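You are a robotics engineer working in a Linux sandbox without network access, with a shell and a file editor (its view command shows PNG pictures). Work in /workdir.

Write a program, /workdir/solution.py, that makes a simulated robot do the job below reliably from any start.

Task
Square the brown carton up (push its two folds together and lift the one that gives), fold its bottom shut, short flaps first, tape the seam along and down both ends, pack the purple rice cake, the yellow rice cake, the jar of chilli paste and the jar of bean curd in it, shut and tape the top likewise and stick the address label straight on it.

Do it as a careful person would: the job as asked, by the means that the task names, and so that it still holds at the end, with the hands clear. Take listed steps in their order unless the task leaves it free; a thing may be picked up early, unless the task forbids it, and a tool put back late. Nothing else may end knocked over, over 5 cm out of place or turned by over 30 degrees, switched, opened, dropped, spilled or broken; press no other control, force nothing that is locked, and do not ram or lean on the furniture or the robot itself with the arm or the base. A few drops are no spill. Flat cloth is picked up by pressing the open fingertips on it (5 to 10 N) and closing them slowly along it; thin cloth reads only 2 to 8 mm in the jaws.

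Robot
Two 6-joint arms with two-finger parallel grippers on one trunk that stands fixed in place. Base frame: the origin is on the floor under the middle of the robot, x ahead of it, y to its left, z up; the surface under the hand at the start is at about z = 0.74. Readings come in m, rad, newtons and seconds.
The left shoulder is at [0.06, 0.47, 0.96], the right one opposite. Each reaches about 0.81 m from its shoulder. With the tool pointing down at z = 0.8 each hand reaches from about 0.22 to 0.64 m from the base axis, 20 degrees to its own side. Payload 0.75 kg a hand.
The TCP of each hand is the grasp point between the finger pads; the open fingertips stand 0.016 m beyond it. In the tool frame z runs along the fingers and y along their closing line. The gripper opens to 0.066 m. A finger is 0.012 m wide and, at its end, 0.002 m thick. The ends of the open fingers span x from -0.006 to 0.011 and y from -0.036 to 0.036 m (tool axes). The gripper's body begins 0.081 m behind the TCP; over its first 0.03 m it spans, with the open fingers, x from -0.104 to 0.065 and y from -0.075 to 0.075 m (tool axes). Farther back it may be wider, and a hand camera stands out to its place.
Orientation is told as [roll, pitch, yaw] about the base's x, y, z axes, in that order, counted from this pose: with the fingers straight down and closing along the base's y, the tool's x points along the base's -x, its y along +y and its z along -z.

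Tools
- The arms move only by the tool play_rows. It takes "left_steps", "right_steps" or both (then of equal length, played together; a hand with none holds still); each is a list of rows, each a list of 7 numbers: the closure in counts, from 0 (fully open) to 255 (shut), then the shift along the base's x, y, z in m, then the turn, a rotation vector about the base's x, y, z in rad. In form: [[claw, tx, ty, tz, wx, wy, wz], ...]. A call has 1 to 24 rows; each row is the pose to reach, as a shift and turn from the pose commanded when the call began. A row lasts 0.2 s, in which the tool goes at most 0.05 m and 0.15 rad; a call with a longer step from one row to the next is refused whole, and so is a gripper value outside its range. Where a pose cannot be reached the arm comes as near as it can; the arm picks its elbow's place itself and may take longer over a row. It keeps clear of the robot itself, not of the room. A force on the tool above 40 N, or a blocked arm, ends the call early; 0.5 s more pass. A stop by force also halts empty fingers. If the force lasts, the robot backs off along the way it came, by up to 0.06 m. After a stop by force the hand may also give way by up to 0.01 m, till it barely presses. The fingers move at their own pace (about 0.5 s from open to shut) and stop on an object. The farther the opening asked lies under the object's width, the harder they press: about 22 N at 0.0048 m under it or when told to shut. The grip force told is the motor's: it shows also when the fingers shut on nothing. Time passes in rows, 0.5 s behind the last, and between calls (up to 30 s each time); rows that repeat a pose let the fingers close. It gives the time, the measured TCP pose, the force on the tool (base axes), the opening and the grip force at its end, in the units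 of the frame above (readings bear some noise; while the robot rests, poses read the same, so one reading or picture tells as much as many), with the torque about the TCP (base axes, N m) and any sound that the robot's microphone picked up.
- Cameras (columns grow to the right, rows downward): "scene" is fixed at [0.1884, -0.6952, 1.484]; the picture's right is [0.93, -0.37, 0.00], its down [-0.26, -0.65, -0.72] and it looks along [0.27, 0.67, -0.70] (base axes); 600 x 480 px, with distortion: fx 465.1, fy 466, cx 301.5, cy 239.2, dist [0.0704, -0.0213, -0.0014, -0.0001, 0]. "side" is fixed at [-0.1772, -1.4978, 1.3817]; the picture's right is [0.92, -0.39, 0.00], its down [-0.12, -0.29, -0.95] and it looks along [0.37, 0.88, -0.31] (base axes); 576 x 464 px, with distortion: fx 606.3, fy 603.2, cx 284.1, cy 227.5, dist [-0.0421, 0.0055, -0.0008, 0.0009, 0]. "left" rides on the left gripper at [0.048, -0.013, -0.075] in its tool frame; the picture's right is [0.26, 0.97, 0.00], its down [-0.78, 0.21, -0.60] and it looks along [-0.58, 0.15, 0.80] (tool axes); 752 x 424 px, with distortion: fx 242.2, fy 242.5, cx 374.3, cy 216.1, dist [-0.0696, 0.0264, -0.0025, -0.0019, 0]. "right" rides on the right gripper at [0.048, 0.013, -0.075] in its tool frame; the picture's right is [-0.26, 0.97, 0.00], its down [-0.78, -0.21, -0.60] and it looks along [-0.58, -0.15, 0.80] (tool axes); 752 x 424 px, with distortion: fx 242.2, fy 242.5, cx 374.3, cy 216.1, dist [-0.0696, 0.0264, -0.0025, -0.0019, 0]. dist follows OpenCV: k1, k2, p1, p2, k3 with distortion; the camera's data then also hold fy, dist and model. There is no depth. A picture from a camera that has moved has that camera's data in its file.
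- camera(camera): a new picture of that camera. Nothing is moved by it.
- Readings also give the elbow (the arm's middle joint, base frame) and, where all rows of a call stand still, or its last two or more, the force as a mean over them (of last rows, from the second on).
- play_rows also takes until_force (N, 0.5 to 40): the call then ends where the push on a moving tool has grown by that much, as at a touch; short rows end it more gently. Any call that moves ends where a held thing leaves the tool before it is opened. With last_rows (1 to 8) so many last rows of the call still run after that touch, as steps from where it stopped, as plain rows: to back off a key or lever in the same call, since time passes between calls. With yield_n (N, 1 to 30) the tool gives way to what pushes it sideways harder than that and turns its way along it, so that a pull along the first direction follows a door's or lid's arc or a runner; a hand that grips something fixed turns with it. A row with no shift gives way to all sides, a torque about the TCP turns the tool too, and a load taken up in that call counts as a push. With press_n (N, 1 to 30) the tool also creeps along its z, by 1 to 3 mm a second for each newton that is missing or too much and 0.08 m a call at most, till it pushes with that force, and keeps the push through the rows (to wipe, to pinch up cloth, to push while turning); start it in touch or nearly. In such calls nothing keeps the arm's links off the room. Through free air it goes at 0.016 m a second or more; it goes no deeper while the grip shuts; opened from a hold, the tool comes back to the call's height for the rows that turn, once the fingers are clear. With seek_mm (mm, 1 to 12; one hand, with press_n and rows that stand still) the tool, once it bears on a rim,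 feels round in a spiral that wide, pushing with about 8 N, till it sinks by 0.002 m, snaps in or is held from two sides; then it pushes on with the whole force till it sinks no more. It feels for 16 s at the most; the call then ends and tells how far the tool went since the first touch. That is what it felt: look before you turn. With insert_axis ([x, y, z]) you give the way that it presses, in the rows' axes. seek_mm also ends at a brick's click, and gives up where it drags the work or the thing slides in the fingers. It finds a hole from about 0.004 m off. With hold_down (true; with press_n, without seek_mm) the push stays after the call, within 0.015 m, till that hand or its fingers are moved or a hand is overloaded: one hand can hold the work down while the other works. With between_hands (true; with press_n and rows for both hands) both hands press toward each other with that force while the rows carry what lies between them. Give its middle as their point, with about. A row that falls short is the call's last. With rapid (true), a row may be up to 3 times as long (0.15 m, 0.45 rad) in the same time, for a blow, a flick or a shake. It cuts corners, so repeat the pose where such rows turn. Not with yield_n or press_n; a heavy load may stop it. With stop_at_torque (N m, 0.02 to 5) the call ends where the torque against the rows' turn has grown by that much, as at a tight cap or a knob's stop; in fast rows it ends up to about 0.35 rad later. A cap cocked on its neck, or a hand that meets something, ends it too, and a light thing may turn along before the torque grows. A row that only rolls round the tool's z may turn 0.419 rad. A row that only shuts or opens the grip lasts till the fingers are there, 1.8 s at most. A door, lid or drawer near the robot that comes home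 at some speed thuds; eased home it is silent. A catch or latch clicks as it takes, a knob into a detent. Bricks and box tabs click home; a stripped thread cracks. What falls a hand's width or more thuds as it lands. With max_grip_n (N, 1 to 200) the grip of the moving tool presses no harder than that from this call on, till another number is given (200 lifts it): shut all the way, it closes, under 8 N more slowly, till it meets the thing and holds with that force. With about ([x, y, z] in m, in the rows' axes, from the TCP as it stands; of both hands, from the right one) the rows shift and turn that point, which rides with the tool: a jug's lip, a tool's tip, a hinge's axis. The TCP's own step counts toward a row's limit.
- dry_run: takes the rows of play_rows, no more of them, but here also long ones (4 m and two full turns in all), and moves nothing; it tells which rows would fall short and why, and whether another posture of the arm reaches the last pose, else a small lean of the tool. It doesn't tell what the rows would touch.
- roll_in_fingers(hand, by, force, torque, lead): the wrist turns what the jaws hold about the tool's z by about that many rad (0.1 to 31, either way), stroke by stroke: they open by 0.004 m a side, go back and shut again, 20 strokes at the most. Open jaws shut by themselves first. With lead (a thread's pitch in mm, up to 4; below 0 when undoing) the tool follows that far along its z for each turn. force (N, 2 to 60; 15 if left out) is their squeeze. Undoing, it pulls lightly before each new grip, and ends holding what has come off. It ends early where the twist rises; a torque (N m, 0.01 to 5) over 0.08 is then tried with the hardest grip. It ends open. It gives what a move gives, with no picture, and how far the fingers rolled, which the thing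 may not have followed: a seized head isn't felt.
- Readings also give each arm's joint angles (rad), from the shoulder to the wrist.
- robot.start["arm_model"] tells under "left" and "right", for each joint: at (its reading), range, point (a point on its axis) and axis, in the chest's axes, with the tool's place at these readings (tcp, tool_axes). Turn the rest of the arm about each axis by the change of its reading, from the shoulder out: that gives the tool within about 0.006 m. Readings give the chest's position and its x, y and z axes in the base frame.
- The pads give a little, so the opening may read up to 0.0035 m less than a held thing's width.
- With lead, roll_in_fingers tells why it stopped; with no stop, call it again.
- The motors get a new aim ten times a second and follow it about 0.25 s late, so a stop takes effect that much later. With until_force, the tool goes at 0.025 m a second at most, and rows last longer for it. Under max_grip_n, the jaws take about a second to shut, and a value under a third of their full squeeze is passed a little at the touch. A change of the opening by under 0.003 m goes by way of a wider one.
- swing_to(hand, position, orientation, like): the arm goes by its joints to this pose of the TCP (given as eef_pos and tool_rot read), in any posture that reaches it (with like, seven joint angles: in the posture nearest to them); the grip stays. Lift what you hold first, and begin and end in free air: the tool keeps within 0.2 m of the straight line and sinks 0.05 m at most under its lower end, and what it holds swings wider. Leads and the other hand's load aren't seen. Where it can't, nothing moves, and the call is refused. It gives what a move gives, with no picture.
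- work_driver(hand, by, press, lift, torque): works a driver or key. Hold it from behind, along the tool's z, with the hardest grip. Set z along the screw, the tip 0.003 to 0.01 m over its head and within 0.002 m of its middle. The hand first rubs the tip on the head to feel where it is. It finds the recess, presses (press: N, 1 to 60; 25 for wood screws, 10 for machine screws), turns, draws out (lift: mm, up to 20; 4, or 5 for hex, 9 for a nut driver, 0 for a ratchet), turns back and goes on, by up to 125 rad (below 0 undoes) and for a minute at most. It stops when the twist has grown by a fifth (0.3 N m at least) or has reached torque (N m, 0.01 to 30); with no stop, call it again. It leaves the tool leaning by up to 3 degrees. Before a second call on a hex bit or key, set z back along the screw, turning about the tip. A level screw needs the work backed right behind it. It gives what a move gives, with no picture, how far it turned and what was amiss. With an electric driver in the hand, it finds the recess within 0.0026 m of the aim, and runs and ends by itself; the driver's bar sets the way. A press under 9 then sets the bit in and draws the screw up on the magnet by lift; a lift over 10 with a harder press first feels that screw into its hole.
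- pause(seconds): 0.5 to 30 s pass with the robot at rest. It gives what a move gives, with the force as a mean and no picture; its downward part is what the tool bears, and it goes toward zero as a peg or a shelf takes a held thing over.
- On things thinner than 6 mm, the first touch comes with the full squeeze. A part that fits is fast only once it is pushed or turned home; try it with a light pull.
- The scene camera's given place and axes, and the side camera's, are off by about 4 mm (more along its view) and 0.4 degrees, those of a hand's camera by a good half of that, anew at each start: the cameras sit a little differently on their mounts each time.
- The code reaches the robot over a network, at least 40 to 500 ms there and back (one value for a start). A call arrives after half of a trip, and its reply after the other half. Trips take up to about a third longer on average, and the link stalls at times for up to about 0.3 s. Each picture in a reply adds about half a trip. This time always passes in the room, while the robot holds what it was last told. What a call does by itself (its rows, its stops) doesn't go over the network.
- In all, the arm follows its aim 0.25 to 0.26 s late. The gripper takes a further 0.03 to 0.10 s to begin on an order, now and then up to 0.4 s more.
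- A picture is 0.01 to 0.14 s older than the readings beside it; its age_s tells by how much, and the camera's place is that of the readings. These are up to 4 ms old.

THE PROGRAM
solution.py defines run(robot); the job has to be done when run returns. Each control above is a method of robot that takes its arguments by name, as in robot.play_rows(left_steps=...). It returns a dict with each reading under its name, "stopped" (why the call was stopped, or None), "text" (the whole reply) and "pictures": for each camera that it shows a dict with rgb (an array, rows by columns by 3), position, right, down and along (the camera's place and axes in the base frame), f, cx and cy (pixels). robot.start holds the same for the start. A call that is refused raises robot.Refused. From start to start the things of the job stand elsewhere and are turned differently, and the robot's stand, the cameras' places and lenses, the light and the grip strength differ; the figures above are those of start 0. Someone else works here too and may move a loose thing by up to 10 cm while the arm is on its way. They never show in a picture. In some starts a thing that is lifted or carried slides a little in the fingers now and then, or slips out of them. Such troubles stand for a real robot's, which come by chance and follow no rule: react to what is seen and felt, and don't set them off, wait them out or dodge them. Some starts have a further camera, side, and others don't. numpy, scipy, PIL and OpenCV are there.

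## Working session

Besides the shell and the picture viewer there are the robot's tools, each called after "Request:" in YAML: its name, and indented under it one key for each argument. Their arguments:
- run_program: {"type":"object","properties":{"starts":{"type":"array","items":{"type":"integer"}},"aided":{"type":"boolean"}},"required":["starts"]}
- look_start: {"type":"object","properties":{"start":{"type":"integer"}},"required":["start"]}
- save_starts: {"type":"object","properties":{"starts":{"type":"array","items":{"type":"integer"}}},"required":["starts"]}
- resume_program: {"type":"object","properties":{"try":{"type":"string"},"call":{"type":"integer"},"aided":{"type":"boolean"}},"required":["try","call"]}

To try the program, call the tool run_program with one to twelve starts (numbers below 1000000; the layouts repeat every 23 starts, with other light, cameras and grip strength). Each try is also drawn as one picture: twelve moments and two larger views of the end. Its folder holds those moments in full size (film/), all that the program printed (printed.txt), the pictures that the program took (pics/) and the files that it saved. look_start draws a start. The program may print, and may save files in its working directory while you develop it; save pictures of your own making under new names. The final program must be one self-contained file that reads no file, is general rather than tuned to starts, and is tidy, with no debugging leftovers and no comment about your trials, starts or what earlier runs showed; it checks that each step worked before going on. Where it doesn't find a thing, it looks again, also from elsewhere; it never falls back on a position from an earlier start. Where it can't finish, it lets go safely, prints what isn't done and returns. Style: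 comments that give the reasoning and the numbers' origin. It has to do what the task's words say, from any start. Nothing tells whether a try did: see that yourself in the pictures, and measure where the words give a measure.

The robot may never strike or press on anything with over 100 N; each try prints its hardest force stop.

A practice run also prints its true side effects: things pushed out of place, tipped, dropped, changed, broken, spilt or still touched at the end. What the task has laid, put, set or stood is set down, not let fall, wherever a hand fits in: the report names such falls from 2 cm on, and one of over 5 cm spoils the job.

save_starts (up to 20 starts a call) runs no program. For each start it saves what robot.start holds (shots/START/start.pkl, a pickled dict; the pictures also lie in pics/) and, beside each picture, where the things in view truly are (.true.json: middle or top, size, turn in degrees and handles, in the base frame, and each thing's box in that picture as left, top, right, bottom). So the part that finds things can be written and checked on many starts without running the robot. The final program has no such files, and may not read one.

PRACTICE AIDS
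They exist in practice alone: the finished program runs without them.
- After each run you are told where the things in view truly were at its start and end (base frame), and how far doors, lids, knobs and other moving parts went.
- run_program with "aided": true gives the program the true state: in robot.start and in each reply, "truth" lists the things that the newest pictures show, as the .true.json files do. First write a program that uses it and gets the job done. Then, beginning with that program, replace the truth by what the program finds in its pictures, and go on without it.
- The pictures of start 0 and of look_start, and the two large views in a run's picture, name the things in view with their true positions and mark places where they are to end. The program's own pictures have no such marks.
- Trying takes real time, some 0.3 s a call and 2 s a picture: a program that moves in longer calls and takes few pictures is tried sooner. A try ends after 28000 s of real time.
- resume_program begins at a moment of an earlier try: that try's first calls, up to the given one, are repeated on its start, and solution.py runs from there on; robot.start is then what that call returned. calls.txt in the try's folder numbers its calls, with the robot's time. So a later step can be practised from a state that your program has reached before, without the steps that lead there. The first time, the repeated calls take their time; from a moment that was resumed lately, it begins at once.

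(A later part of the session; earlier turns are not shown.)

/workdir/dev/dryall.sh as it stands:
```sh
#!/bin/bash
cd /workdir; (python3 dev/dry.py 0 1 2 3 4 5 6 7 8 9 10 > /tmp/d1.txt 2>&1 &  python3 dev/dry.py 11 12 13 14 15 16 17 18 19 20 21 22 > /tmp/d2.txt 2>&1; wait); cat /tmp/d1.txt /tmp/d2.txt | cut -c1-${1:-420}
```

```bash
cd /workdir && (JOLT=1 dev/dryall.sh > /tmp/dry_all.txt 2>&1 &) ; cat src/core.py src/motion.py
```

```text
import contextlib
import copy
import itertools

import cv2
import numpy as np
from scipy.optimize import least_squares
from scipy.spatial import ConvexHull
from scipy.spatial.transform import Rotation

# ---------------------------------------------------------------- geometry

X, Y, Z = np.eye(3)
DOWN = np.diag([-1.0, 1.0, -1.0])       # the tool's axes at roll = pitch = yaw = 0


def vec(*values):
    return np.array(values, float)


def unit(v):
    return np.asarray(v, float) / np.linalg.norm(v)


def cos_sin(degrees):
    return np.cos(np.radians(degrees)), np.sin(np.radians(degrees))


def rot(v):
    return cv2.Rodrigues(np.asarray(v, float))[0]


def turn(axis, degrees):
    return rot(unit(axis) * np.radians(degrees))


def rotvec(R):
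    return Rotation.from_matrix(R).as_rotvec()


def slerp(R0, R1, t):
    return rot(rotvec(R1 @ R0.T) * t) @ R0


def heading(v):
    return np.degrees(np.arctan2(v[1], v[0]))


def wrap(degrees, period=360):
    return (degrees + period / 2) % period - period / 2


def frame(z, x):
    """Tool axes with the fingers along z and the tool's x as near to x as may be."""
    z = unit(z)
    x = unit(x - z * (x @ z))
    return np.column_stack([x, np.cross(z, x), z])


def lean(toward, degrees):
    """The direction that is tilted from straight down toward a level direction."""
    c, s = cos_sin(degrees)
    return toward * s - Z * c


class Failed(Exception):
    """A step did not work."""


class Slipped(Failed):
    """What a hand held has left it."""


# ---------------------------------------------------------------- the arms

# Link lengths and joint ranges as robot.start["arm_model"] gives them, without its idle third joint.
UPPER_ARM, FOREARM, HAND = vec(0.05955, 0, 0.3), 0.3, 0.1998
JOINT_LOW = vec(-3.054, -1.815, 0.035, -3.054, -1.833, -3.054)
JOINT_HIGH = vec(3.054, 1.222, 3.107, 3.054, 2.199, 3.054)
# Each joint is a spring (N m/rad) with a dead band from friction (rad), and sags under the weight
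# (N) of the hand, the forearm and the upper arm: fitted to the joint readings under known loads.
STIFFNESS = vec(78, 265, 227, 55, 95, 20)
DEAD_BAND = vec(0.0038, 0.0105, 0.0095, 0.0035, 0.0033, 0.005)
LINK_WEIGHTS = vec(2.2, 8.0, 13.0)
REACH = 0.592                           # from the shoulder to the wrist, with the elbow still bent
LOWEST_ELBOW = vec(0.301, 0.054)        # out and up from the shoulder, with its pitch just short of the stop
FINGERTIP = vec(0, 0, 0.016)            # tool frame
TOE, HEEL = FINGERTIP - X * 0.006, FINGERTIP + X * 0.006        # its two corners
FULL_OPENING = 0.066


class Way:
    """Where a hand is to be: the tool point `point` at `at`, pushing with the force `push`."""

    def __init__(self, at, R, point=(0, 0, 0), push=(0, 0, 0), gap=None):
        self.R, self.point, self.push, self.gap = R, vec(*point), vec(*push), gap
        self.p = at - R @ self.point

    @property
    def at(self):
        return self.p + self.R @ self.point

    def moved(self, by=0, push=None, gap=None):
        return Way(self.at + by, self.R, self.point, self.push if push is None else push, gap)

    def toward(self, other, t):
        """The way point at the fraction t; the tool turns about the other's tool point."""
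        start = self.p + self.R @ other.point
        return Way(start + (other.at - start) * t, slerp(self.R, other.R, t), other.point,
                   self.push + (other.push - self.push) * t, other.gap)


def listed(paths):
    """{arm: way point}, {arm: [way points]} or [{arm: way point}, ...] as {arm: [way points]}."""
    if isinstance(paths, list):
        return {arm: [ways[arm] for ways in paths] for arm in paths[0]}
    return {arm: [path] if isinstance(path, Way) else path for arm, path in paths.items()}


class Arm:
    """One arm's readings, its kinematics and what it must be told to stand at a way point."""

    def __init__(self, name, start):
        self.name = name
        self.side = 1.0 if name == "left" else -1.0
        self.shoulder = vec(0.06, 0.47 * self.side, 0.96)
        self.empty()
        self.bias = np.zeros(6)                 # what the spring model misses, learnt on the way
        self.twist = 0.0                        # degrees by which the hand is found to be turned about the vertical
        self.read(start)
        self.gap = FULL_OPENING
        self.rebase()
        # At rest the arm already hangs below its command by the sag.
        self.command = self.fk(self.q + self.sag(self.q, self.goal))[:2]
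        self.slack, self.adrift = np.zeros(6), False

    def carry(self, thing, weight, centre, points):
        """Take note of a load: its weight, its centre and the points that span it, in the tool frame."""
        self.held, self.load, self.carried = thing, (weight, centre), np.column_stack([points, np.zeros(len(points))])

    def empty(self):
        self.carry(None, 0.0, np.zeros(3), np.zeros((0, 3)))

    def read(self, reply):
        self.p = vec(*reply[self.name + "_eef_pos"])
        self.R = Rotation.from_euler("xyz", reply[self.name + "_tool_rot"]).as_matrix() @ DOWN
        self.force = vec(*reply[self.name + "_wrist_force"])
        self.torque = vec(*reply[self.name + "_wrist_torque"])
        self.width = reply[self.name + "_grip_width"]
        joints = np.delete(reply[self.name + "_joint angles"], 2)
        self.q = self.nearest(self.p, self.R, joints, margin=-0.1)
        if self.q is None or np.abs(self.q - joints).max() > 0.05:
            self.q = joints

    def rebase(self):
        """After a stop the command lies near the measured pose; the next free move tells how near."""
        self.command, self.adrift = (self.p, self.R), True
        self.goal, self.q_goal = Way(self.p, self.R), self.q
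        self.slack = np.clip(-self.sag(self.q, self.goal), -DEAD_BAND, DEAD_BAND)

    def point(self, local):
        return self.p + self.R @ local

    def behind(self):
        """By how much the hand has stayed behind its way point."""
        return self.goal.at - self.point(self.goal.point)

    def fk(self, q):
        """TCP, tool axes, the joints' places and the joints' axes."""
        s = -self.side
        R0 = rot(Z * s * q[0])
        R1 = R0 @ rot(Y * q[1])
        R2 = R1 @ rot(Y * q[2])
        R3 = R2 @ rot(Z * s * q[3])
        R = R3 @ rot(Y * q[4]) @ rot(Z * s * q[5])
        elbow = self.shoulder + R1 @ UPPER_ARM
        wrist = elbow + R2[:, 2] * FOREARM
        places = np.array([self.shoulder, self.shoulder, elbow, wrist, wrist, wrist])
        axes = np.array([Z * s, R0[:, 1], R0[:, 1], R2[:, 2] * s, R3[:, 1], R[:, 2] * s])
        return wrist + R[:, 2] * HAND, R, places, axes

    def ik(self, p, R, margin=0.0):
        """The postures (elbow up, wrist bent either way) that reach the pose."""
        s = -self.side
        w = p - R[:, 2] * HAND - self.shoulder
        upper, offset = np.linalg.norm(UPPER_ARM), np.arctan2(UPPER_ARM[0], UPPER_ARM[2])
        c = (w @ w - upper ** 2 - FOREARM ** 2) / (2 * upper * FOREARM)
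        if abs(c) > 1:
            return []
        bend, swing = np.arccos(c), np.arctan2(w[1], w[0])
        q1 = np.arctan2(np.hypot(w[0], w[1]), w[2]) - offset - np.arctan2(
            FOREARM * np.sin(bend), upper + FOREARM * c)
        M = (rot(Z * swing) @ rot(Y * (q1 + bend + offset))).T @ R
        postures = [vec(s * swing, q1, bend + offset, s * np.arctan2(k * M[1, 2], k * M[0, 2]),
                        k * np.arccos(np.clip(M[2, 2], -1, 1)), s * np.arctan2(k * M[2, 1], -k * M[2, 0]))
                    for k in (1, -1)]
        # A change of the pose moves the shoulder's pitch about a third as much as the other joints.
        margin = margin * vec(1, 0.35, 1, 1, 1, 1)
        return [q for q in postures if np.all(q > JOINT_LOW + margin) and np.all(q < JOINT_HIGH - margin)]

    def nearest(self, p, R, like, margin=0.0):
        return min(self.ik(p, R, margin), key=lambda q: np.abs(q - like).sum(), default=None)

    def posture(self, way, margin=0.0):
        """The posture with the wrist bent forward, which leaves its joints the most room."""
        for q in self.ik(way.p, way.R, margin):
            if q[4] > 1.5 * margin:
                return q
        raise Failed("the %s hand cannot reach %s" % (self.name, np.round(way.p, 3)))

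    def postures(self, ways, margin=0.0):
        """Such postures for as many of the way points as the arm can follow without a jump."""
        postures = []
        with contextlib.suppress(Failed):
            for q in (self.posture(way, margin) for way in ways):
                if postures and np.abs(q - postures[-1]).max() > 0.6:
                    break
                postures.append(q)
        return np.array(postures)

    def eased(self, way):
        """The way point with the hand leant toward the shoulder, by up to 20 degrees, if the arm is too short."""
        axis, R = np.cross(way.p - way.R[:, 2] * HAND - way.at, self.shoulder - way.at), way.R
        for degrees in np.arange(0.5, 20.1, 0.5):
            wrist = way.at - R @ (way.point + Z * HAND) - self.shoulder
            from_elbow = vec(np.hypot(*wrist[:2]), wrist[2]) - LOWEST_ELBOW
            if np.linalg.norm(wrist) < REACH and (min(from_elbow[0], -from_elbow[1]) < 0 or np.linalg.norm(from_elbow) < FOREARM):
                break
            R = turn(axis, degrees) @ way.R
        return Way(way.at, R, way.point, way.push, way.gap)

    def sag(self, q, way):
        """How far the joints give under the arm's weight, the load and the push."""
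        p, R, places, axes = self.fk(q)

        def torques(force, at):
            return np.einsum("ij,ij->i", np.cross(axes, at - places), force[None])

        hand, fore, upper = LINK_WEIGHTS
        moment = torques(Z * hand, p) + torques(way.push, p + R @ way.point)
        moment += torques(Z * self.load[0], p + R @ self.load[1])
        moment[:3] += torques(Z * (fore - hand), places[3])[:3]
        moment[:2] += torques(Z * (upper - fore), places[2])[:2]
        return moment / STIFFNESS

    def plan(self, ways):
        """For each way point its posture, the friction's state and the pose to command."""
        q, slack, plan = self.q_goal, self.slack, []
        for way in map(self.eased, ways):
            new = self.nearest(way.p, way.R, q)
            # Near a straight wrist joints 4 and 6 may swing against each other; elsewhere a jump
            # means that a joint has run out of its range.
            if new is None or np.abs(new - q).max() > (0.7 if abs(q[4]) > 0.3 else 2.0):
                raise Failed("the %s hand cannot reach %s" % (self.name, np.round(way.p, 3)))
            slack = np.clip(slack + 4 * (new - q), -DEAD_BAND, DEAD_BAND)
            q = new
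            plan.append((way, q, slack, self.fk(q + slack + self.bias + self.sag(q, way))[:2]))
        return plan
from room import *

# ---------------------------------------------------------------- moving

class Robot:
    """Moves both arms through way points, with the joints' give and friction allowed for."""

    def __init__(self, robot):
        self.robot, self.room = robot, Room()
        self.left, self.right = Arm("left", robot.start), Arm("right", robot.start)
        self.arms = (self.left, self.right)

    def read(self, reply):
        for arm in self.arms:
            arm.read(reply)

    def note(self, thing, place):
        """Take note of where a thing now is; None if it has left the table."""
        thing.place = place
        if place:
            self.room.put(thing.name, thing.shape(place))
        else:
            self.room.drop(thing.name)

    def move(self, paths, step=0.03, swing=0.1, hold=0, **options):
        """Play the paths, at most `step` m and `swing` rad a row.

        Returns False where the robot stopped the move."""
        paths = listed(paths)
        ways = {arm: [arm.goal] for arm in paths}
        for targets in zip(*paths.values()):
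            pairs = [(ways[arm][-1], target) for arm, target in zip(paths, targets)]
            count = int(np.ceil(max(max(np.linalg.norm(b.p - a.p) / step, np.linalg.norm(rotvec(b.R @ a.R.T)) / swing,
                                        np.linalg.norm(b.push - a.push) / 5, 1) for a, b in pairs)))
            for arm, (a, b) in zip(paths, pairs):
                ways[arm] += [a.toward(b, k / count) for k in range(1, count + 1)]
        plans = {arm: arm.plan(ways[arm][1:] + ways[arm][-1:] * hold) for arm in paths}
        rows = self.split_long_rows(plans)
        calls = -(-len(rows) // 24)
        for part in np.array_split(np.arange(len(rows)), calls):
            steps = {arm.name + "_steps": [] for arm in paths}
            for k in part:
                for arm, (way, _, _, (p, R)) in zip(paths, rows[k]):
                    arm.gap = arm.gap if way.gap is None else way.gap
                    steps[arm.name + "_steps"].append([float(value) for value in (
                        255 * (1 - arm.gap / FULL_OPENING), *(p - arm.command[0]), *rotvec(R @ arm.command[1].T))])
            reply = self.robot.play_rows(**steps, **options)
            self.read(reply)
            for arm, row in zip(paths, rows[part[-1]]):
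                arm.goal, arm.q_goal, arm.slack, arm.command = row
            if reply["stopped"]:
                for arm in self.arms:
                    arm.rebase()
            for arm in self.arms:
                # Everything that is carried is at least 0.02 m thick.
                if arm.held and arm.width < 0.008:
                    self.note(arm.held, Place(*arm.point(arm.load[1])[:2], arm.held.place.yaw))
                    arm.held.fall()
                    arm.empty()
                    raise Slipped("the %s hand lost what it held" % arm.name)
            if reply["stopped"]:
                return False
        return True

    @staticmethod
    def split_long_rows(plans):
        """Rows for all arms, with further ones put in where the commands lie too far apart."""
        rows, before = [], [arm.command for arm in plans]
        for row in zip(*plans.values()):
            count = int(np.ceil(max(max(np.linalg.norm(p - p0) / 0.048, np.linalg.norm(rotvec(R @ R0.T)) / 0.145, 1)
                                    for (p0, R0), (_, _, _, (p, R)) in zip(before, row))))
            for t in np.arange(1, count + 1) / count:
                rows.append([(*state, (p0 + (p - p0) * t, slerp(R0, R, t)))
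                             for (p0, R0), (*state, (p, R)) in zip(before, row)])
            before = [entry[3] for entry in row]
        return rows

    def go(self, paths, within=None, **options):
        """A move through free air; with `within` (m) it is corrected until it is that near."""
        paths = listed(paths)
        if not self.move(paths, **options):
            raise Failed("a hand met something on its way")
        for arm in paths:
            if arm.adrift:
                p, R = arm.command
                arm.command, arm.adrift = (p + arm.p - arm.goal.p, arm.R @ arm.goal.R.T @ R), False
                self.move({arm: arm.goal})
        for _ in range(3 if within else 0):
            off = [arm for arm in paths if np.linalg.norm(arm.behind()) > within]
            if not off:
                break
            for arm in off:
                if np.linalg.norm(arm.p - arm.goal.p) > 0.016:
                    raise Failed("the %s hand is held up on its way" % arm.name)
                error = arm.q_goal - arm.q
                if abs(arm.q[4]) < 0.3:
                    error[[3, 5]] = 0
                # A joint that stopped short needs a longer lead; one that overshot leads the other way.
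                short = error * arm.slack > 0
                arm.bias = np.clip(arm.bias + error * np.where(short, 1.0, 0.5), -0.02, 0.02)
                arm.q_goal = arm.q_goal - error
            self.move({arm: arm.goal for arm in off})

    def grip(self, arm, gap, **options):
        self.move({arm: arm.goal.moved(gap=gap)}, hold=2, **options)

    def travel(self, ways, pace=1.0):
        """A wide move, {arm: way point}, by the joints and over whatever stands in between."""
        for arm in self.arms:
            if arm not in ways:
                self.room.put("other arm", arm_shape(arm))
        routes = {arm: self.room.route(arm, way) for arm, way in ways.items()}
        self.room.drop("other arm")
        paths = {arm: [] for arm in ways}
        for leg in range(3):
            count = int(np.ceil(max(np.abs(q[leg + 1] - q[leg]).max() for q in routes.values()) / 0.2))
            for arm, q in routes.items():
                paths[arm] += [Way(*arm.fk(between)[:2]) for between in np.linspace(q[leg], q[leg + 1], count + 1)[1:]]
                arm.bias = np.zeros(6)
        self.go({arm: paths[arm][:-1] + [way] for arm, way in ways.items()}, step=0.045 * pace, swing=0.14 * pace)

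    def bear(self, ways, reach):
        """Press on surfaces whose places are known only within `reach`, with the way points' pushes.

        A soft arm comes to rest on the surface whatever it was told, so its way point is moved to
        there until the two agree. Returns, for each arm, how far along its push the way point went."""
        shifts = dict.fromkeys(ways, 0.0)
        for _ in range(6):
            self.move({arm: way.moved(unit(way.push) * shifts[arm]) for arm, way in ways.items()}, step=0.006)
            ahead = {arm: -arm.behind() @ unit(way.push) for arm, way in ways.items()}
            shifts = {arm: shifts[arm] + ahead[arm] for arm in ways}
            if max(map(abs, shifts.values())) > reach:
                break
            if max(map(abs, ahead.values())) < 0.003:
                return shifts
        raise Failed("a hand finds nothing to bear on")

    def withdraw(self):
        """Both hands stop pushing and come back along their fingers and up; empty ones open a little first."""
        def back(arm, distance, up):
            return Way(arm.p - arm.R[:, 2] * distance + Z * up, arm.R, gap=None if arm.held else max(arm.gap, 0.03))

        for arm in self.arms:
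            for paths in ([back(arm, 0, 0)] * 3, [back(arm, 0.03, 0.01), back(arm, 0.05, 0.06)]):
                try:
                    self.move({arm: paths}, step=0.015)
                except Failed:
                    break
```

```bash
cd /workdir && cat src/square.py
```

```text
from goods import *

# ---------------------------------------------------------------- squaring the carton up


def see_flat(w):
    if not w.find(w.flat, w.stand_back(w.flat.place.centre * vec(0, 1, 1) + X * max(w.flat.place.centre[0], 0.36)), 0.2):
        raise Failed("the flat carton is not to be seen")


def slide_flat(w):
    """Slide the flat carton to its place under both hands' fingertips, which grip better than the table."""
    goal, gun = w.plan.flat, gun_shape(w.gun.place)

    def room_for_hands(place):
        return min(w.room.room_for(arm, [arm.eased(way)], [w.flat.name]) for arm, way in beside_the_folds(w, place).items())

    for _ in range(4):
        start = w.flat.place
        if start.near(goal, 0.012, 4) and room_for_hands(start) > min(room_for_hands(goal) - 0.005, 0.006):
            return
        v = np.clip(0.43 - (start.centre[0] + goal.centre[0]) / 2, -0.09, 0.09)

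        def fingers(place, height=0.0, force=0.0):
            return {arm: Way(place.at(-apart * arm.side, v, 0.011 + height), frame(lean(unit(place.v + place.u * arm.side), 20), -place.v),
                             FINGERTIP, -Z * force, 0.03) for arm in w.arms}

        for apart in (0.165, 0.14, 0.115):
            if all(w.room.room_for(arm, [arm.eased(way)], [w.flat.name]) > 0.012 for arm, way in fingers(start).items()):
                break
        # Sideways first or last, whichever keeps farther from the gun.
        corner = max((start.toward(goal, 0.5), Place(start.centre[0], *goal.values[1:]), Place(*start.values[:1], goal.centre[1], start.yaw)),
                     key=lambda place: min(separation(flat_shape(place.toward(end, t)), gun) for end in (start, goal) for t in (0, 0.5, 0.9)))
        w.travel(fingers(start, 0.06))
        w.go(fingers(start, 0.01))
        sunk = w.bear(fingers(start, 0.004, 6), 0.02)
        w.move([{arm: way.moved(-Z * (sunk[arm] + 0.002)) for arm, way in fingers(place, 0.004, 6).items()} for place in (corner, goal)],
               step=0.012, swing=0.03)
        w.go({arm: Way(arm.point(FINGERTIP) + Z * 0.05, arm.goal.R, FINGERTIP) for arm in w.arms})
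        w.note(w.flat, goal)
        see_flat(w)
    if not w.flat.place.near(goal, 0.015, 5):
        raise Failed("the flat carton would not slide to its place")


def at_the_foot(w, heel, angle, force=0.0):
    """The left fingertips as a stop for the left wall's foot; the hand leans away as the wall rises."""
    u, tilt = w.tube[0].u, np.interp(angle, [36, 80], [6, 50])
    return Way(heel + u * 0.012 * (1 - cos_sin(tilt)[0]), frame(lean(u, tilt), -u), HEEL, u * force, 0.03)


def part_the_layers(w, rise):
    """Squeeze the two folds and lift the right one, which gives.

    The layers part only if a fingertip's corner bears on the crease itself, `rise` above the table."""
    left, right = w.arms
    for _ in range(3):
        planned = w.flat.place
        w.travel(beside_the_folds(w, planned, 0.1))
        if w.find(w.flat, w.look(*w.arms), 0.2) and w.flat.place.near(planned, 0.015, 4):
            break
        slide_flat(w)
    flat = w.flat.place
    u, ready = flat.u, beside_the_folds(w, flat)
    axes = {arm: way.R for arm, way in ready.items()}
    w.go(beside_the_folds(w, flat, 0.01), within=0.003)
    w.bear({arm: way.moved(push=-Z * 9) for arm, way in ready.items()}, 0.014)
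    near, far = left.point(TOE) + u * 0.013, right.point(TOE) - u * 0.013 + Z * rise
    w.move({left: Way(near, axes[left], TOE, -Z * 4), right: Way(far, axes[right], TOE)}, step=0.005)
    w.go({right: right.goal}, within=0.0012)

    def squeeze(force, lift):
        return {left: Way(near, axes[left], TOE, u * force - Z * 4),
                right: Way(far + Z * lift - u * lift ** 2 / 0.45, axes[right], TOE, -u * force)}

    # The hands follow their push until the folds stop them.
    for _ in range(5):
        w.move(squeeze(7, 0), step=0.004, hold=1)
        closed = (left.point(TOE) - near) @ u, (right.point(TOE) - far) @ u
        near, far = near + u * closed[0], far + u * closed[1]
        span = np.linalg.norm(right.point(TOE) - left.point(TOE))
        if closed[0] - closed[1] < 0.004 and span < FLAT[0] + 0.01 and right.force @ u > 4 or span < FLAT[0] - 0.03:
            break
    for force, lift in ((9, 0.02), (14, 0.035), (19, 0.045), (14, 0.06)):
        w.move(squeeze(force, lift), step=0.01)
    # With the fold 0.06 m up, a carton that has opened is 0.007 m shorter than one that only tilts.
    if not 0.003 < span - np.linalg.norm(right.point(TOE) - left.point(TOE)) < 0.02:
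        w.move([squeeze(7, 0.02), squeeze(0, 0)], step=0.01)
        raise Failed("the carton's layers did not part")
    w.tube = Place(*(far - u * (WIDTH + LENGTH / 2))[:2], flat.yaw), 22


def fold_at(place, angle):
    """The upper right fold of the carton on its side."""
    c, s = cos_sin(angle)
    return place.at(LENGTH / 2 + WIDTH * c, 0, WIDTH * s + BOARD)


def in_the_crease(place, angle, force=0.0):
    """The corners of the right fingertips in the groove of the upper right fold."""
    c, s = cos_sin(angle)
    u = place.u
    return Way(fold_at(place, angle) - Z * 0.002, frame(lean(-u, 15), u), TOE, ((Z * c - u * s) * 0.5 - (u * c + Z * s)) * force, 0.03)


def astride_the_fold(place, angle, force=0.0, down=0.0, above=0.007):
    """The open right hand with one finger behind the right wall, to push it, and the other over the top."""
    u, tilt = place.u, np.interp(angle, [90, 135], [25, 3])
    inside = np.interp(angle, [65, 90], [0.073, 0.06])
    return Way(fold_at(place, angle) - u * inside + Z * above, frame(lean(-u, tilt), -place.v), vec(0, FULL_OPENING / 2, 0.016),
               (Z * cos_sin(angle)[0] * 0.5 - u) * force - Z * down, FULL_OPENING)


def take_hold(w):
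    """Put the hands to a carton that stands part of the way open."""
    (place, angle), (left, right) = w.tube, w.arms

    def beside(out, up):
        return {left: at_the_foot(w, place.at(-LENGTH / 2 - 0.01 - out, 0, up), angle),
                right: astride_the_fold(place, angle).moved(place.u * wide + Z * up)}

    # The outer finger comes down as far beyond the fold as the gun allows.
    for wide in (0.04, 0.033, 0.026, 0.02):
        if w.room.room_for(right, [right.eased(beside(0, 0)[right])], ["carton"]) > 0.003:
            break
    w.travel(beside(0.02, 0.07))
    w.go(beside(0.018, 0.008), within=0.003)
    w.bear({left: beside(0.015, 0)[left].moved(push=-Z * 9)}, 0.025)
    w.move({left: left.goal.moved(place.u * 0.015, push=-Z * 3), right: astride_the_fold(place, angle, 2)}, step=0.005)


def raise_the_walls(w, right_hand, last):
    """Swing the right fold up about the crease below it, while the left fingers keep the carton from leaving.

    They also push the carton along, so that the left hand has room to lean back."""
    (start, first), (left, right) = w.tube, w.arms
    u = start.u
    heel = left.point(HEEL) + Z * 0.0025 - at_the_foot(w, np.zeros(3), first).at
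    slide = max((w.plan.squared.centre - start.centre) @ u, 0.005)
    for count, angle in enumerate(np.linspace(min(first + 6, last), last, 8)):
        slid = slide * min(count / 3, 1)
        w.tube = start.moved(u=slid), angle
        if not w.move({left: at_the_foot(w, heel + u * slid, angle, 4), right: right_hand(*w.tube, np.interp(angle, [28, 45], [5, 3]))}, step=0.01):
            raise Failed("the carton jammed as it was raised")


def leave_the_foot(w):
    u, clear = w.tube[0].u, w.left.goal.moved(push=Z * 0)
    w.go({w.left: [clear.moved(Z * 0.015 - u * 0.01), clear.moved(Z * 0.08 - u * 0.05),
                   Way(clear.at + Z * 0.17 - u * 0.19, frame(lean(u, 40), -u), HEEL)]})


def open_up(w):
    """Raise the walls once and let them back: they stay far enough open for a better hold."""
    raise_the_walls(w, in_the_crease, 80)
    w.robot.pause(seconds=2)
    place = w.tube[0]
    w.move({w.right: [in_the_crease(place, angle, 1) for angle in (70, 60, 50, 40, 32)]}, step=0.015)
    w.go({w.right: w.right.goal.moved(place.u * 0.025 + Z * 0.04, push=Z * 0)})
    leave_the_foot(w)
    w.tube = place, 32


def overbend(w):
    """Push the walls on to where their creases stop, at 135 degrees: held there, they spring back to square.

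    The right hand presses on the top, so that friction holds the carton when the left hand has to leave."""
    right = w.right
    raise_the_walls(w, astride_the_fold, 90)
    place = w.tube[0].moved(u=-right.behind() @ w.tube[0].u)

    def on_the_top(angle, down=0.0, drive=0.0):
        return astride_the_fold(place, angle, drive, down, height)

    height = 0.0
    height = -w.bear({right: on_the_top(92, 10, 1.5)}, 0.03)[right] - 0.002
    w.move({right: on_the_top(93, 13, 2)})
    leave_the_foot(w)
    w.move({right: [on_the_top(*stage) for stage in ((100, 13, 1.5), (110, 11, 1), (120, 9, 1), (128, 7, 1), (133, 7, 0.5))]}, step=0.01)
    w.bear({right: on_the_top(134, 8)}, 0.03)
    w.robot.pause(seconds=8)
    place = place.moved(u=-right.behind() @ place.u)
    w.move({right: [on_the_top(angle, 4) for angle in (125, 115, 105, 95, 89)]}, step=0.01)
    w.go({right: on_the_top(89).moved(Z * 0.045 + place.u * 0.015)})
    w.tube = place, 90


def see_tube(w, views=None):
    """Measure the place and the walls' angle of the carton on its side."""
    place, angle = w.tube
    w.room.put("carton", tube_shape(place, angle))
    views = views or w.stand_back(place.at(z=0.1))
    fit = w.fit_carton(views, lambda x, y, yaw, angle: tube_shape(Place(x, y, yaw), angle),
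                       [(*place.values, guess) for guess in (angle, 55, 20)], (0.02, 0.02, 5, 10))
    w.tube = Place(*fit.values[:3]), fit.values[3]
    return w.tube


def square_up(w):
    rises = itertools.cycle((0.0035, 0.002, 0.005, 0.003))
    for _ in range(7):
        if w.tube and see_tube(w)[1] > 78:
            return
        if w.tube and w.tube[1] > 10:
            take_hold(w)
            overbend(w)
            continue
        if w.tube:
            w.note(w.flat, w.tube[0].moved(u=WIDTH / 2))
            w.room.drop("carton")
            w.tube = None
        slide_flat(w)
        try:
            part_the_layers(w, next(rises))
        except Failed:
            w.withdraw()
            see_flat(w)
            continue
        w.note(w.flat, None)
        open_up(w)
    raise Failed("the carton does not stay square")


def push_tube_away(w):
    """Push the carton on its side away from the arms' plate, with both hands' fingertips at the edge of its upper flap."""
    start = w.tube[0]
    end = Place(w.plan.squared.centre[0], start.centre[1], -90)

    def behind(place, back=0.0, up=0.0):
        return {arm: Way(place.at(-arm.side * 0.08, -FLAT[1] / 2 - 0.004 - back, WIDTH - 0.01 + up),
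                         frame(lean(place.u * arm.side, 15), -place.v), FINGERTIP, gap=0.0) for arm in w.arms}

    w.travel(behind(start, 0.015, 0.05))
    w.go([behind(start, 0.015), behind(start), behind(start.toward(end, 0.5)), behind(end), behind(end, 0.015), behind(end, 0.015, 0.05)], step=0.008)
    w.tube = end, w.tube[1]
    see_tube(w)


def stand_on_its_top(w):
    """Lift the carton by both short bottom flaps; it swings down and is set on its top flaps."""
    end, grip = w.plan.standing, -0.119

    def pinch(place, v, height, turned=0.0, gap=None, back=0.0):
        """The left wrist can follow less than half of the carton's turn."""
        return {arm: Way(place.at(-arm.side * LENGTH / 2, v, height) - R[:, 2] * back, R, gap=gap)
                for arm, part in zip(w.arms, (0.44, 1)) for R in [turn(place.u, -turned * part) @ frame(lean(place.v, 48), -place.v)]}

    for _ in range(3):
        # The hands' cameras stand out 0.095 m behind the pinch and have to stay in front of the arms' plate;
        # so the fingers also come in high.
        if min(way.p[0] for way in pinch(w.tube[0], grip, 0).values()) < SLAB[:, 0].max() + 0.1:
            push_tube_away(w)
        place, angle = w.tube
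        start = place.moved(u=0.1 / np.tan(np.radians(angle)))
        w.travel(pinch(start, -0.14, 0.2, 0, 0.05, 0.04))
        w.go([pinch(start, grip, 0.126, back=0.045), pinch(start, grip, 0.126), pinch(start, grip, 0.095)], within=0.002)
        # The right hand turns the carton; the left grip is so light that its flap turns between the pads.
        w.move(pinch(start, grip, 0.095, gap=0.0), hold=5, max_grip_n=2)
        w.grip(w.right, 0.0, max_grip_n=15)
        # The turn keeps just behind what the rise allows, so the far end skims the table.
        w.move([pinch(start.toward(end, t), grip * (1 - t), height, turned) for t, height, turned in
                ((0.1, 0.15, 10), (0.3, 0.22, 28), (0.6, 0.27, 52), (0.85, 0.29, 70), (1, 0.29, 84))], step=0.02)
        w.grip(w.right, 0.0, max_grip_n=2)
        standing = HEIGHT / 2 + FLAP + 0.0055 - grip
        w.move(pinch(end, 0, standing, 84), step=0.01)
        w.move(pinch(end, 0, standing, 84, 0.03), hold=2, max_grip_n=200)
        w.go(pinch(end, 0, standing, 70, back=0.05))
        w.carton = Carton(end, UPSIDE_DOWN)
        w.expect()
        views = w.stand_back(w.carton.at())
        try:
            w.see_carton(views)
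            return
        except Failed:
            see_tube(w, views)
    raise Failed("the carton could not be stood on its top")
```

```bash
cd /workdir && cat src/fold.py src/pack.py
```

```text
from square import *

# ---------------------------------------------------------------- folding flaps
# A crease springs back: held for some seconds at an angle, a flap comes to rest at 0.8 of it less 24 degrees.
# The long flaps pass only over short ones that lie level, so those are bent far into the carton.


def on_flap(carton, inward, angle, radius, R, point, force=0.0, gap=None, aside=0.0):
    """A tool point on the outside of the short flap that folds along `inward`."""
    c, s = cos_sin(angle)
    outside = Z * s - inward * c
    hinge = carton.at(0, aside, -0.005) - inward * LENGTH / 2
    return Way(hinge + (inward * s + Z * c) * radius + outside * 0.003, R, point, -outside * force, gap)


def on_short_flap(carton, inward, angle, force=0.0, flipped=False):
    """Fingertips that follow a short flap down into the carton, bearing first with one corner, then the other."""
    side = 1 if flipped else -1
    corners = (0.008, -0.006) if flipped else (-0.006, 0.008)
    return on_flap(carton, inward, angle, 0.06, frame(lean(inward, np.interp(angle, [60, 150], [32, 3])), inward * side),
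                   vec(np.interp(angle, [60, 120], corners), 0, 0.016), force, 0.01)


# The fingertips' way with a long flap: (inward from the wall, above the rim, push inward, push down).
LONG_FLAP_WAY = ((0, 0.066, 2, 0), (0.018, 0.064, 4, 1), (0.033, 0.058, 4, 1.5), (0.047, 0.048, 3, 2.5),
                 (0.058, 0.033, 2, 3.5), (0.064, 0.017, 1, 4), (0.066, 0, 0, 6))


def on_long_flap(carton, arm, inside, height, across=0.0, down=0.0):
    """Open fingers, well apart along the flap so that the carton does not turn.

    Each hand has that side up, and leans so far, as keeps its wrist's joints away from their ends."""
    inward = -carton.place.v * arm.side
    leans, corner = ((44, 35), HEEL) if arm.side > 0 else ((34, 28), TOE)
    return Way(carton.at(-0.035, 0, height + 0.002) + inward * (inside - WIDTH / 2 - 0.002),
               frame(lean(inward, np.interp(inside, [0.02, 0.06], leans)), Z * arm.side), corner, inward * across - Z * down, 0.06)


def fold_long_flaps(w, *arms):
    """These hands fold the long flaps on their sides and keep them down."""
    carton = w.carton
    height, inside = ({arm: 0.062 * cos_sin(min(carton.long[int(arm is w.left)], 0))[k] for arm in arms} for k in (0, 1))
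    w.travel({arm: on_long_flap(carton, arm, inside[arm] - 0.032, 0.085) for arm in arms})
    w.go({arm: on_long_flap(carton, arm, inside[arm] - 0.022, height[arm]) for arm in arms}, within=0.003)
    for stages in (LONG_FLAP_WAY[:2], LONG_FLAP_WAY[2:3], LONG_FLAP_WAY[3:4], LONG_FLAP_WAY[4:]):
        went = w.move({arm: [on_long_flap(carton, arm, *stage) for stage in stages] for arm in arms}, step=0.011)
        if not went or max(np.linalg.norm(arm.behind()) for arm in arms) > 0.024:
            raise Failed("a long flap jams on a short one")


def leave_long_flaps(w):
    w.robot.pause(seconds=7)
    w.go({arm: [on_long_flap(w.carton, arm, *stage[:2]) for stage in LONG_FLAP_WAY[-2:1:-1]]
          + [on_long_flap(w.carton, arm, -0.03, 0.08)] for arm in w.arms})
    w.expect(short=(90, 90), long=(50, 50))


def check_long_flaps(w):
    """The light carton can slide away from a flap that is pushed. That one is then folded again, with the other held down."""
    carton = w.carton
    for _ in range(3):
        w.see_carton(long=((52, 52), (90, 90), (52, 0), (0, 52)))
        if min(carton.long) > 35:
            return
        for arm in w.arms if carton.long[0] < carton.long[1] else w.arms[::-1]:
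            fold_long_flaps(w, arm)
        leave_long_flaps(w)
    raise Failed("a long flap stays up")


def drag_by_flap(w, goal, distance=0.015, degrees=5):
    """Bring the open carton this near to its place, by the long flap on its right."""
    carton, right = w.carton, w.right

    def pinch(place, up=0.0, gap=None):
        along = -lean(-place.v, carton.long[0])
        return Way(place.at(0.03, -WIDTH / 2, carton.rim) + along * (FLAP - 0.022 + up), frame(-along, place.u), gap=gap)

    for _ in range(3):
        start, end = carton.place, goal.moved(yaw=-right.twist)
        if start.near(goal, distance, degrees):
            return
        w.travel({right: pinch(start, 0.06, 0.04)})
        w.go({right: pinch(start)}, within=0.002)
        w.grip(right, 0.0)
        w.move({right: [pinch(start.toward(end, t)) for t in np.linspace(0, 1, 9)]}, step=0.02)
        w.grip(right, 0.04)
        w.go({right: pinch(end, 0.06)})
        w.expect(place=goal)
        w.see_carton()
        # The flap lines up with the pads, so the carton shows by how much the hand is turned from its readings.
        right.twist = np.clip(right.twist + carton.place.yaw - goal.yaw, -7, 7)
    if not carton.place.near(goal, distance + 0.01, degrees + 3):
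        raise Failed("the carton could not be brought to its place")


def spread_long_flaps(w):
    """Bend the long flaps outward, so that a hand's rail passes between them and the short flaps cannot catch on them.

    The hands push from within as each other's mirror image, the left with its fingers well apart;
    otherwise the light carton would turn or go out of square."""
    carton = w.carton
    drag_by_flap(w, w.plan.packing)
    u, v = carton.place.u, carton.place.v

    def inside(angle, force=0.0, up=0.0):
        """Without an angle each hand stands just within its flap."""
        return {arm: Way(carton.at(-0.04, arm.side * (WIDTH / 2 - 0.006), up - BOARD) + (Z * c + out * s) * 0.068,
                         frame(lean(unit(u / 2 - out), 9), turn(Z, roll) @ -out), FINGERTIP, (out * c - Z * s) * force, gap)
                for arm, roll, gap, flap in zip(w.arms, (0, -30), (0.06, 0.0), carton.long[::-1])
                for out, (c, s) in [(v * arm.side, cos_sin(-10 - max(flap, -10) if angle is None else angle))]}

    w.travel(inside(None, 0, 0.055))
    w.go(inside(None, 0, 0.04), within=0.003)
    w.move([inside(None, 0, 0.008)] + [inside(angle, 2) for angle in (10, 25, 40, 60)], step=0.01, hold=10)
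    w.go([inside(30, 0, 0.02), inside(30, 0, 0.05)])
    w.expect(long=(-25, -25))
    w.see_carton()


def start_short_flaps(w):
    """Fold both short flaps most of the way, each with the upper finger of an open hand.

    The light carton slides away from the stiffer crease until the other hand's lower finger stops it at the wall."""
    carton = w.carton

    def astride(tilt, out=0.0, force=0.0):
        return {arm: Way(carton.at(z=-0.016) - inward * (LENGTH / 2 + 0.004 + out), frame(lean(inward, tilt), -carton.place.v),
                         vec(0.002, arm.side * FULL_OPENING / 2, 0.016), inward * force, FULL_OPENING)
                for arm in w.arms for inward in [carton.place.u * arm.side]}

    w.travel(astride(55, 0.075))
    w.go(astride(55, 0.055), within=0.003)
    w.move([astride(55, 0.035, 1), astride(55, 0.015, 4), astride(53, 0, 4), astride(35, 0, 3), astride(18, 0, 2)], step=0.012, hold=8)
    w.go([astride(50, 0.01), astride(55, 0.05)])


def bend_short_flaps(w):
    """Both hands bend the short flaps far into the empty carton. Returns whether they got there."""
    carton = w.carton

    def short_flaps(angle, force=0.0):
        return {arm: on_short_flap(carton, carton.place.u * arm.side, angle, force, flipped=True) for arm in w.arms}

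    if min(carton.short) < 35:
        start_short_flaps(w)
    w.travel({arm: way.moved(Z * 0.03, gap=way.gap) for arm, way in short_flaps(-10).items()})
    w.go(short_flaps(-10), within=0.003)
    for angles in ((10, 30, 40, 50, 60, 70), (80, 90, 100, 110, 120), (130, 140), (150, 157)):
        w.go([short_flaps(angle, 3) for angle in angles], step=0.02)
        bent = max(np.linalg.norm(arm.behind()) for arm in w.arms) < 0.014
        if not bent:
            break
    w.robot.pause(seconds=7 if bent else 0.5)
    w.move([short_flaps(angle) for angle in range(angles[-1], min(angles[-1] - 1, 59), -10)], step=0.02)
    w.go({arm: arm.goal.moved(Z * 0.08) for arm in w.arms})
    return bent


def fold_bottom(w):
    for _ in range(4):
        w.see_carton()
        if max(w.carton.long) > -7:
            spread_long_flaps(w)
        drag_by_flap(w, w.plan.standing, 0.025, 10)
        if bend_short_flaps(w):
            break
    else:
        raise Failed("the short flaps do not go down")
    w.expect(short=(90, 90))
    w.see_carton()
    drag_by_flap(w, w.plan.taping)
    fold_long_flaps(w, *w.arms)
    leave_long_flaps(w)


def fold_top(w):
    """The goods leave room to overbend only the near short flap; the right hand holds the far one down.

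    It stands astride the right long flap, so its outer finger also keeps the carton from sliding."""
    carton, (left, right) = w.carton, w.arms
    w.see_carton()
    u = carton.place.u
    astride = turn(u, 20) @ frame(lean(-u, 40), -Z)

    def short_flaps(angle, force=0.0):
        """On its way down the outer finger keeps 0.015 m from the wall, and the hand's body outside the long flap's end."""
        finger = vec(np.interp(angle, [30, 70], [-0.006, 0.008]), -FULL_OPENING / 2, 0.016)
        radius = min(0.062, inside / cos_sin(max(angle, 1))[1])
        return {left: on_short_flap(carton, u, angle, force),
                right: on_flap(carton, -u, angle, radius, astride, finger, force * 0.062 / radius,
                               FULL_OPENING, np.interp(angle, [40, 90], [-0.062, -0.041]))}

    inside = 0.044
    w.travel({arm: way.moved(Z * 0.04, gap=way.gap) for arm, way in short_flaps(-20).items()})
    w.go(short_flaps(-20), within=0.003)
    w.move([short_flaps(angle, 2) for angle in range(0, 41, 10)], step=0.02)
    for inside in (0.044, 0.034, 0.026):
        w.go([short_flaps(angle, 3) for angle in (50, 60, 70, 80, 90, 98, 106)], step=0.02)
        if right.behind()[2] > -0.018:
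            break
        w.go([short_flaps(angle, 2) for angle in (70, 45)], step=0.02)
    else:
        raise Failed("the far short flap does not go down")
    w.move({right: right.goal.moved(carton.place.v * 0.011)}, step=0.005)
    # The cakes stop the near flap at about 146 degrees.
    w.move({left: [on_short_flap(carton, u, angle, 3) for angle in range(105, 156, 10)]}, step=0.02)
    w.robot.pause(seconds=10)
    w.move({left: [on_short_flap(carton, u, angle) for angle in range(135, 59, -15)]}, step=0.02)
    w.expect(short=(90, 90))
    fold_long_flaps(w, left)
    leaving = right.goal.moved(push=Z * 0)
    w.go({right: [leaving.moved(carton.place.axes @ offset) for offset in (vec(0.02, -0.02, 0.02), vec(0.07, -0.04, 0.06))]})
    w.expect(long=(carton.long[0], 90))
    fold_long_flaps(w, right)
    leave_long_flaps(w)


def roll_over(w, start, on_end=False):
    """Clamp the carton between the open left fingers, which roll it over, and the right fingertips as a pivot.

    That takes half a turn; or a quarter, if it stands on its end."""
    left, right = w.arms
    # The clamp sits at the carton's centre of weight, this far from its bottom.
    depth = 0.085
    start, height = (start.moved(u=depth - UPSIDE_DOWN / 2), LENGTH / 2) if on_end else (start, UPSIDE_DOWN - depth)

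    def clamp(t, force=9.0, out=0.0, up=0.0):
        (c, s), roll = ((1, 0), 25 - 90 * t) if on_end else (cos_sin(180 * t), -20 - 180 * t)
        place = start.toward(w.plan.packing, t)
        # Half-way, with the left hand level, the carton is swung to where that wrist is not stretched.
        v = place.moved(yaw=(-10 - place.yaw) * s).v
        at = place.at(z=np.interp(t, [0, 1], [height, depth]) + up)
        half = WIDTH / 2 + 0.002 + out
        return {left: Way(at + v * (half + 0.007 * abs(cos_sin(42 * c)[1])), turn(v, roll) @ frame(lean(-v, 90 - 42 * c), Z),
                          (0.002, 0, 0.016), -v * force, FULL_OPENING),
                right: Way(at - v * half, frame(lean(turn(Z, 20) @ v, 60), Z), (0.008, 0, 0.016), v * force, 0.0)}

    w.travel(clamp(0, 0, 0.04, 0.1))
    w.go(clamp(0, 0, 0.015), within=0.002)
    w.move(clamp(0), step=0.005)
    w.expect(place=w.plan.packing, rim=UPRIGHT, short=(0, 0), long=(0, 0))
    w.move([clamp(t, up=0.045 + 0.07 * abs(cos_sin(180 * t)[1]) ** 0.5) for t in (0, 0.05, *np.arange(1, 11) / 10)], step=0.015)
    w.move(clamp(1, up=-0.002), step=0.008)
    w.go([clamp(1, 0, 0.02), clamp(1, 0, 0.04, 0.04)])


def turn_over(w):
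    carton = w.carton
    if carton.rim == UPSIDE_DOWN:
        roll_over(w, carton.place)
    for _ in range(3):
        w.room.put("carton", carton.shape(*carton.values) + on_end_shape(carton.place))
        views = w.stand_back(carton.at(z=0.02))
        upright = w.best_fit(views, carton.shape, [carton.values], (0.02, 0.02, 5, 3, 8, 8, 8, 8))
        on_end = w.best_fit(views, lambda *values: on_end_shape(Place(*values)), [carton.place.values], (0.02, 0.02, 5))
        if on_end.agreement < upright.agreement + 0.03:
            break
        w.room.put("carton", on_end.parts)
        roll_over(w, Place(*on_end.values), on_end=True)
    w.see_carton(views)
    drag_by_flap(w, w.plan.packing)
from fold import *

# ---------------------------------------------------------------- packing


def put_in(w, thing, side):
    """Cakes lie side by side at the near end, jars stand at the far end; `side` is -1 or 1."""
    left, place = w.left, w.carton.place
    u, pitch = place.u, packing_pitch(thing)
    # The hand turns or rolls a little, which keeps its rail in the middle of the opening.
    if isinstance(thing, Jar):
        R, at, slant = turn(u, side * 7) @ turn(Z, side * 20) @ frame(lean(u, pitch), -u), place.at(0.068, side * 0.031, grasp_height(thing) + 0.009), 0.025
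    else:
        R, at, slant = turn(u, side * 13) @ frame(lean(u, pitch), -u), place.at(-0.03, side * 0.029, 0.033), 0
    over = Way(place.at(-0.02, 0, 0.245), frame(lean(u, 26), -u))
    entry, low = Way(at - u * slant + Z * 0.12, R), Way(at - u * slant * 0.4 + Z * 0.04, R)
    w.travel({left: over}, pace=0.7)
    w.go({left: entry}, within=0.003)
    w.move({left: [low, Way(at, R)]}, step=0.01)
    if left.behind()[2] < -0.02:
        w.go({left: [entry, over]}, step=0.02)
        raise Failed("the %s does not go down into the carton" % thing.name)
    left.empty()
    w.grip(left, 0.062)
    thing.place = Place(*at[:2], place.yaw)
    w.move({left: [low, entry, over]}, step=0.02)


def pack(w):
    carton = w.carton

    def packed(thing):
        return np.all(np.abs(carton.place.local(thing.place.centre)[:2]) < (LENGTH / 2, WIDTH / 2))

    if max(carton.long) > -7:
        spread_long_flaps(w)
    w.rest(w.right)
    for thing, side in zip(w.goods, (-1, 1, -1, 1)):
        if not packed(thing):
            pitch = packing_pitch(thing)
            if best_grasp(w, w.room, thing, thing.place, (pitch,))[1] < 0.004:
                move_aside(w, thing)
            pick(w, thing, (pitch,))
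            put_in(w, thing, side)
        w.room.drop(thing.name)
    views = w.stand_back(carton.at())
    w.see_carton(views)
    for thing in w.goods:
        if not thing.search(views, w.alike(thing), 0.06) and w.find(thing, views) and not packed(thing):
            raise Failed("the %s lies outside the carton" % thing.name)
```

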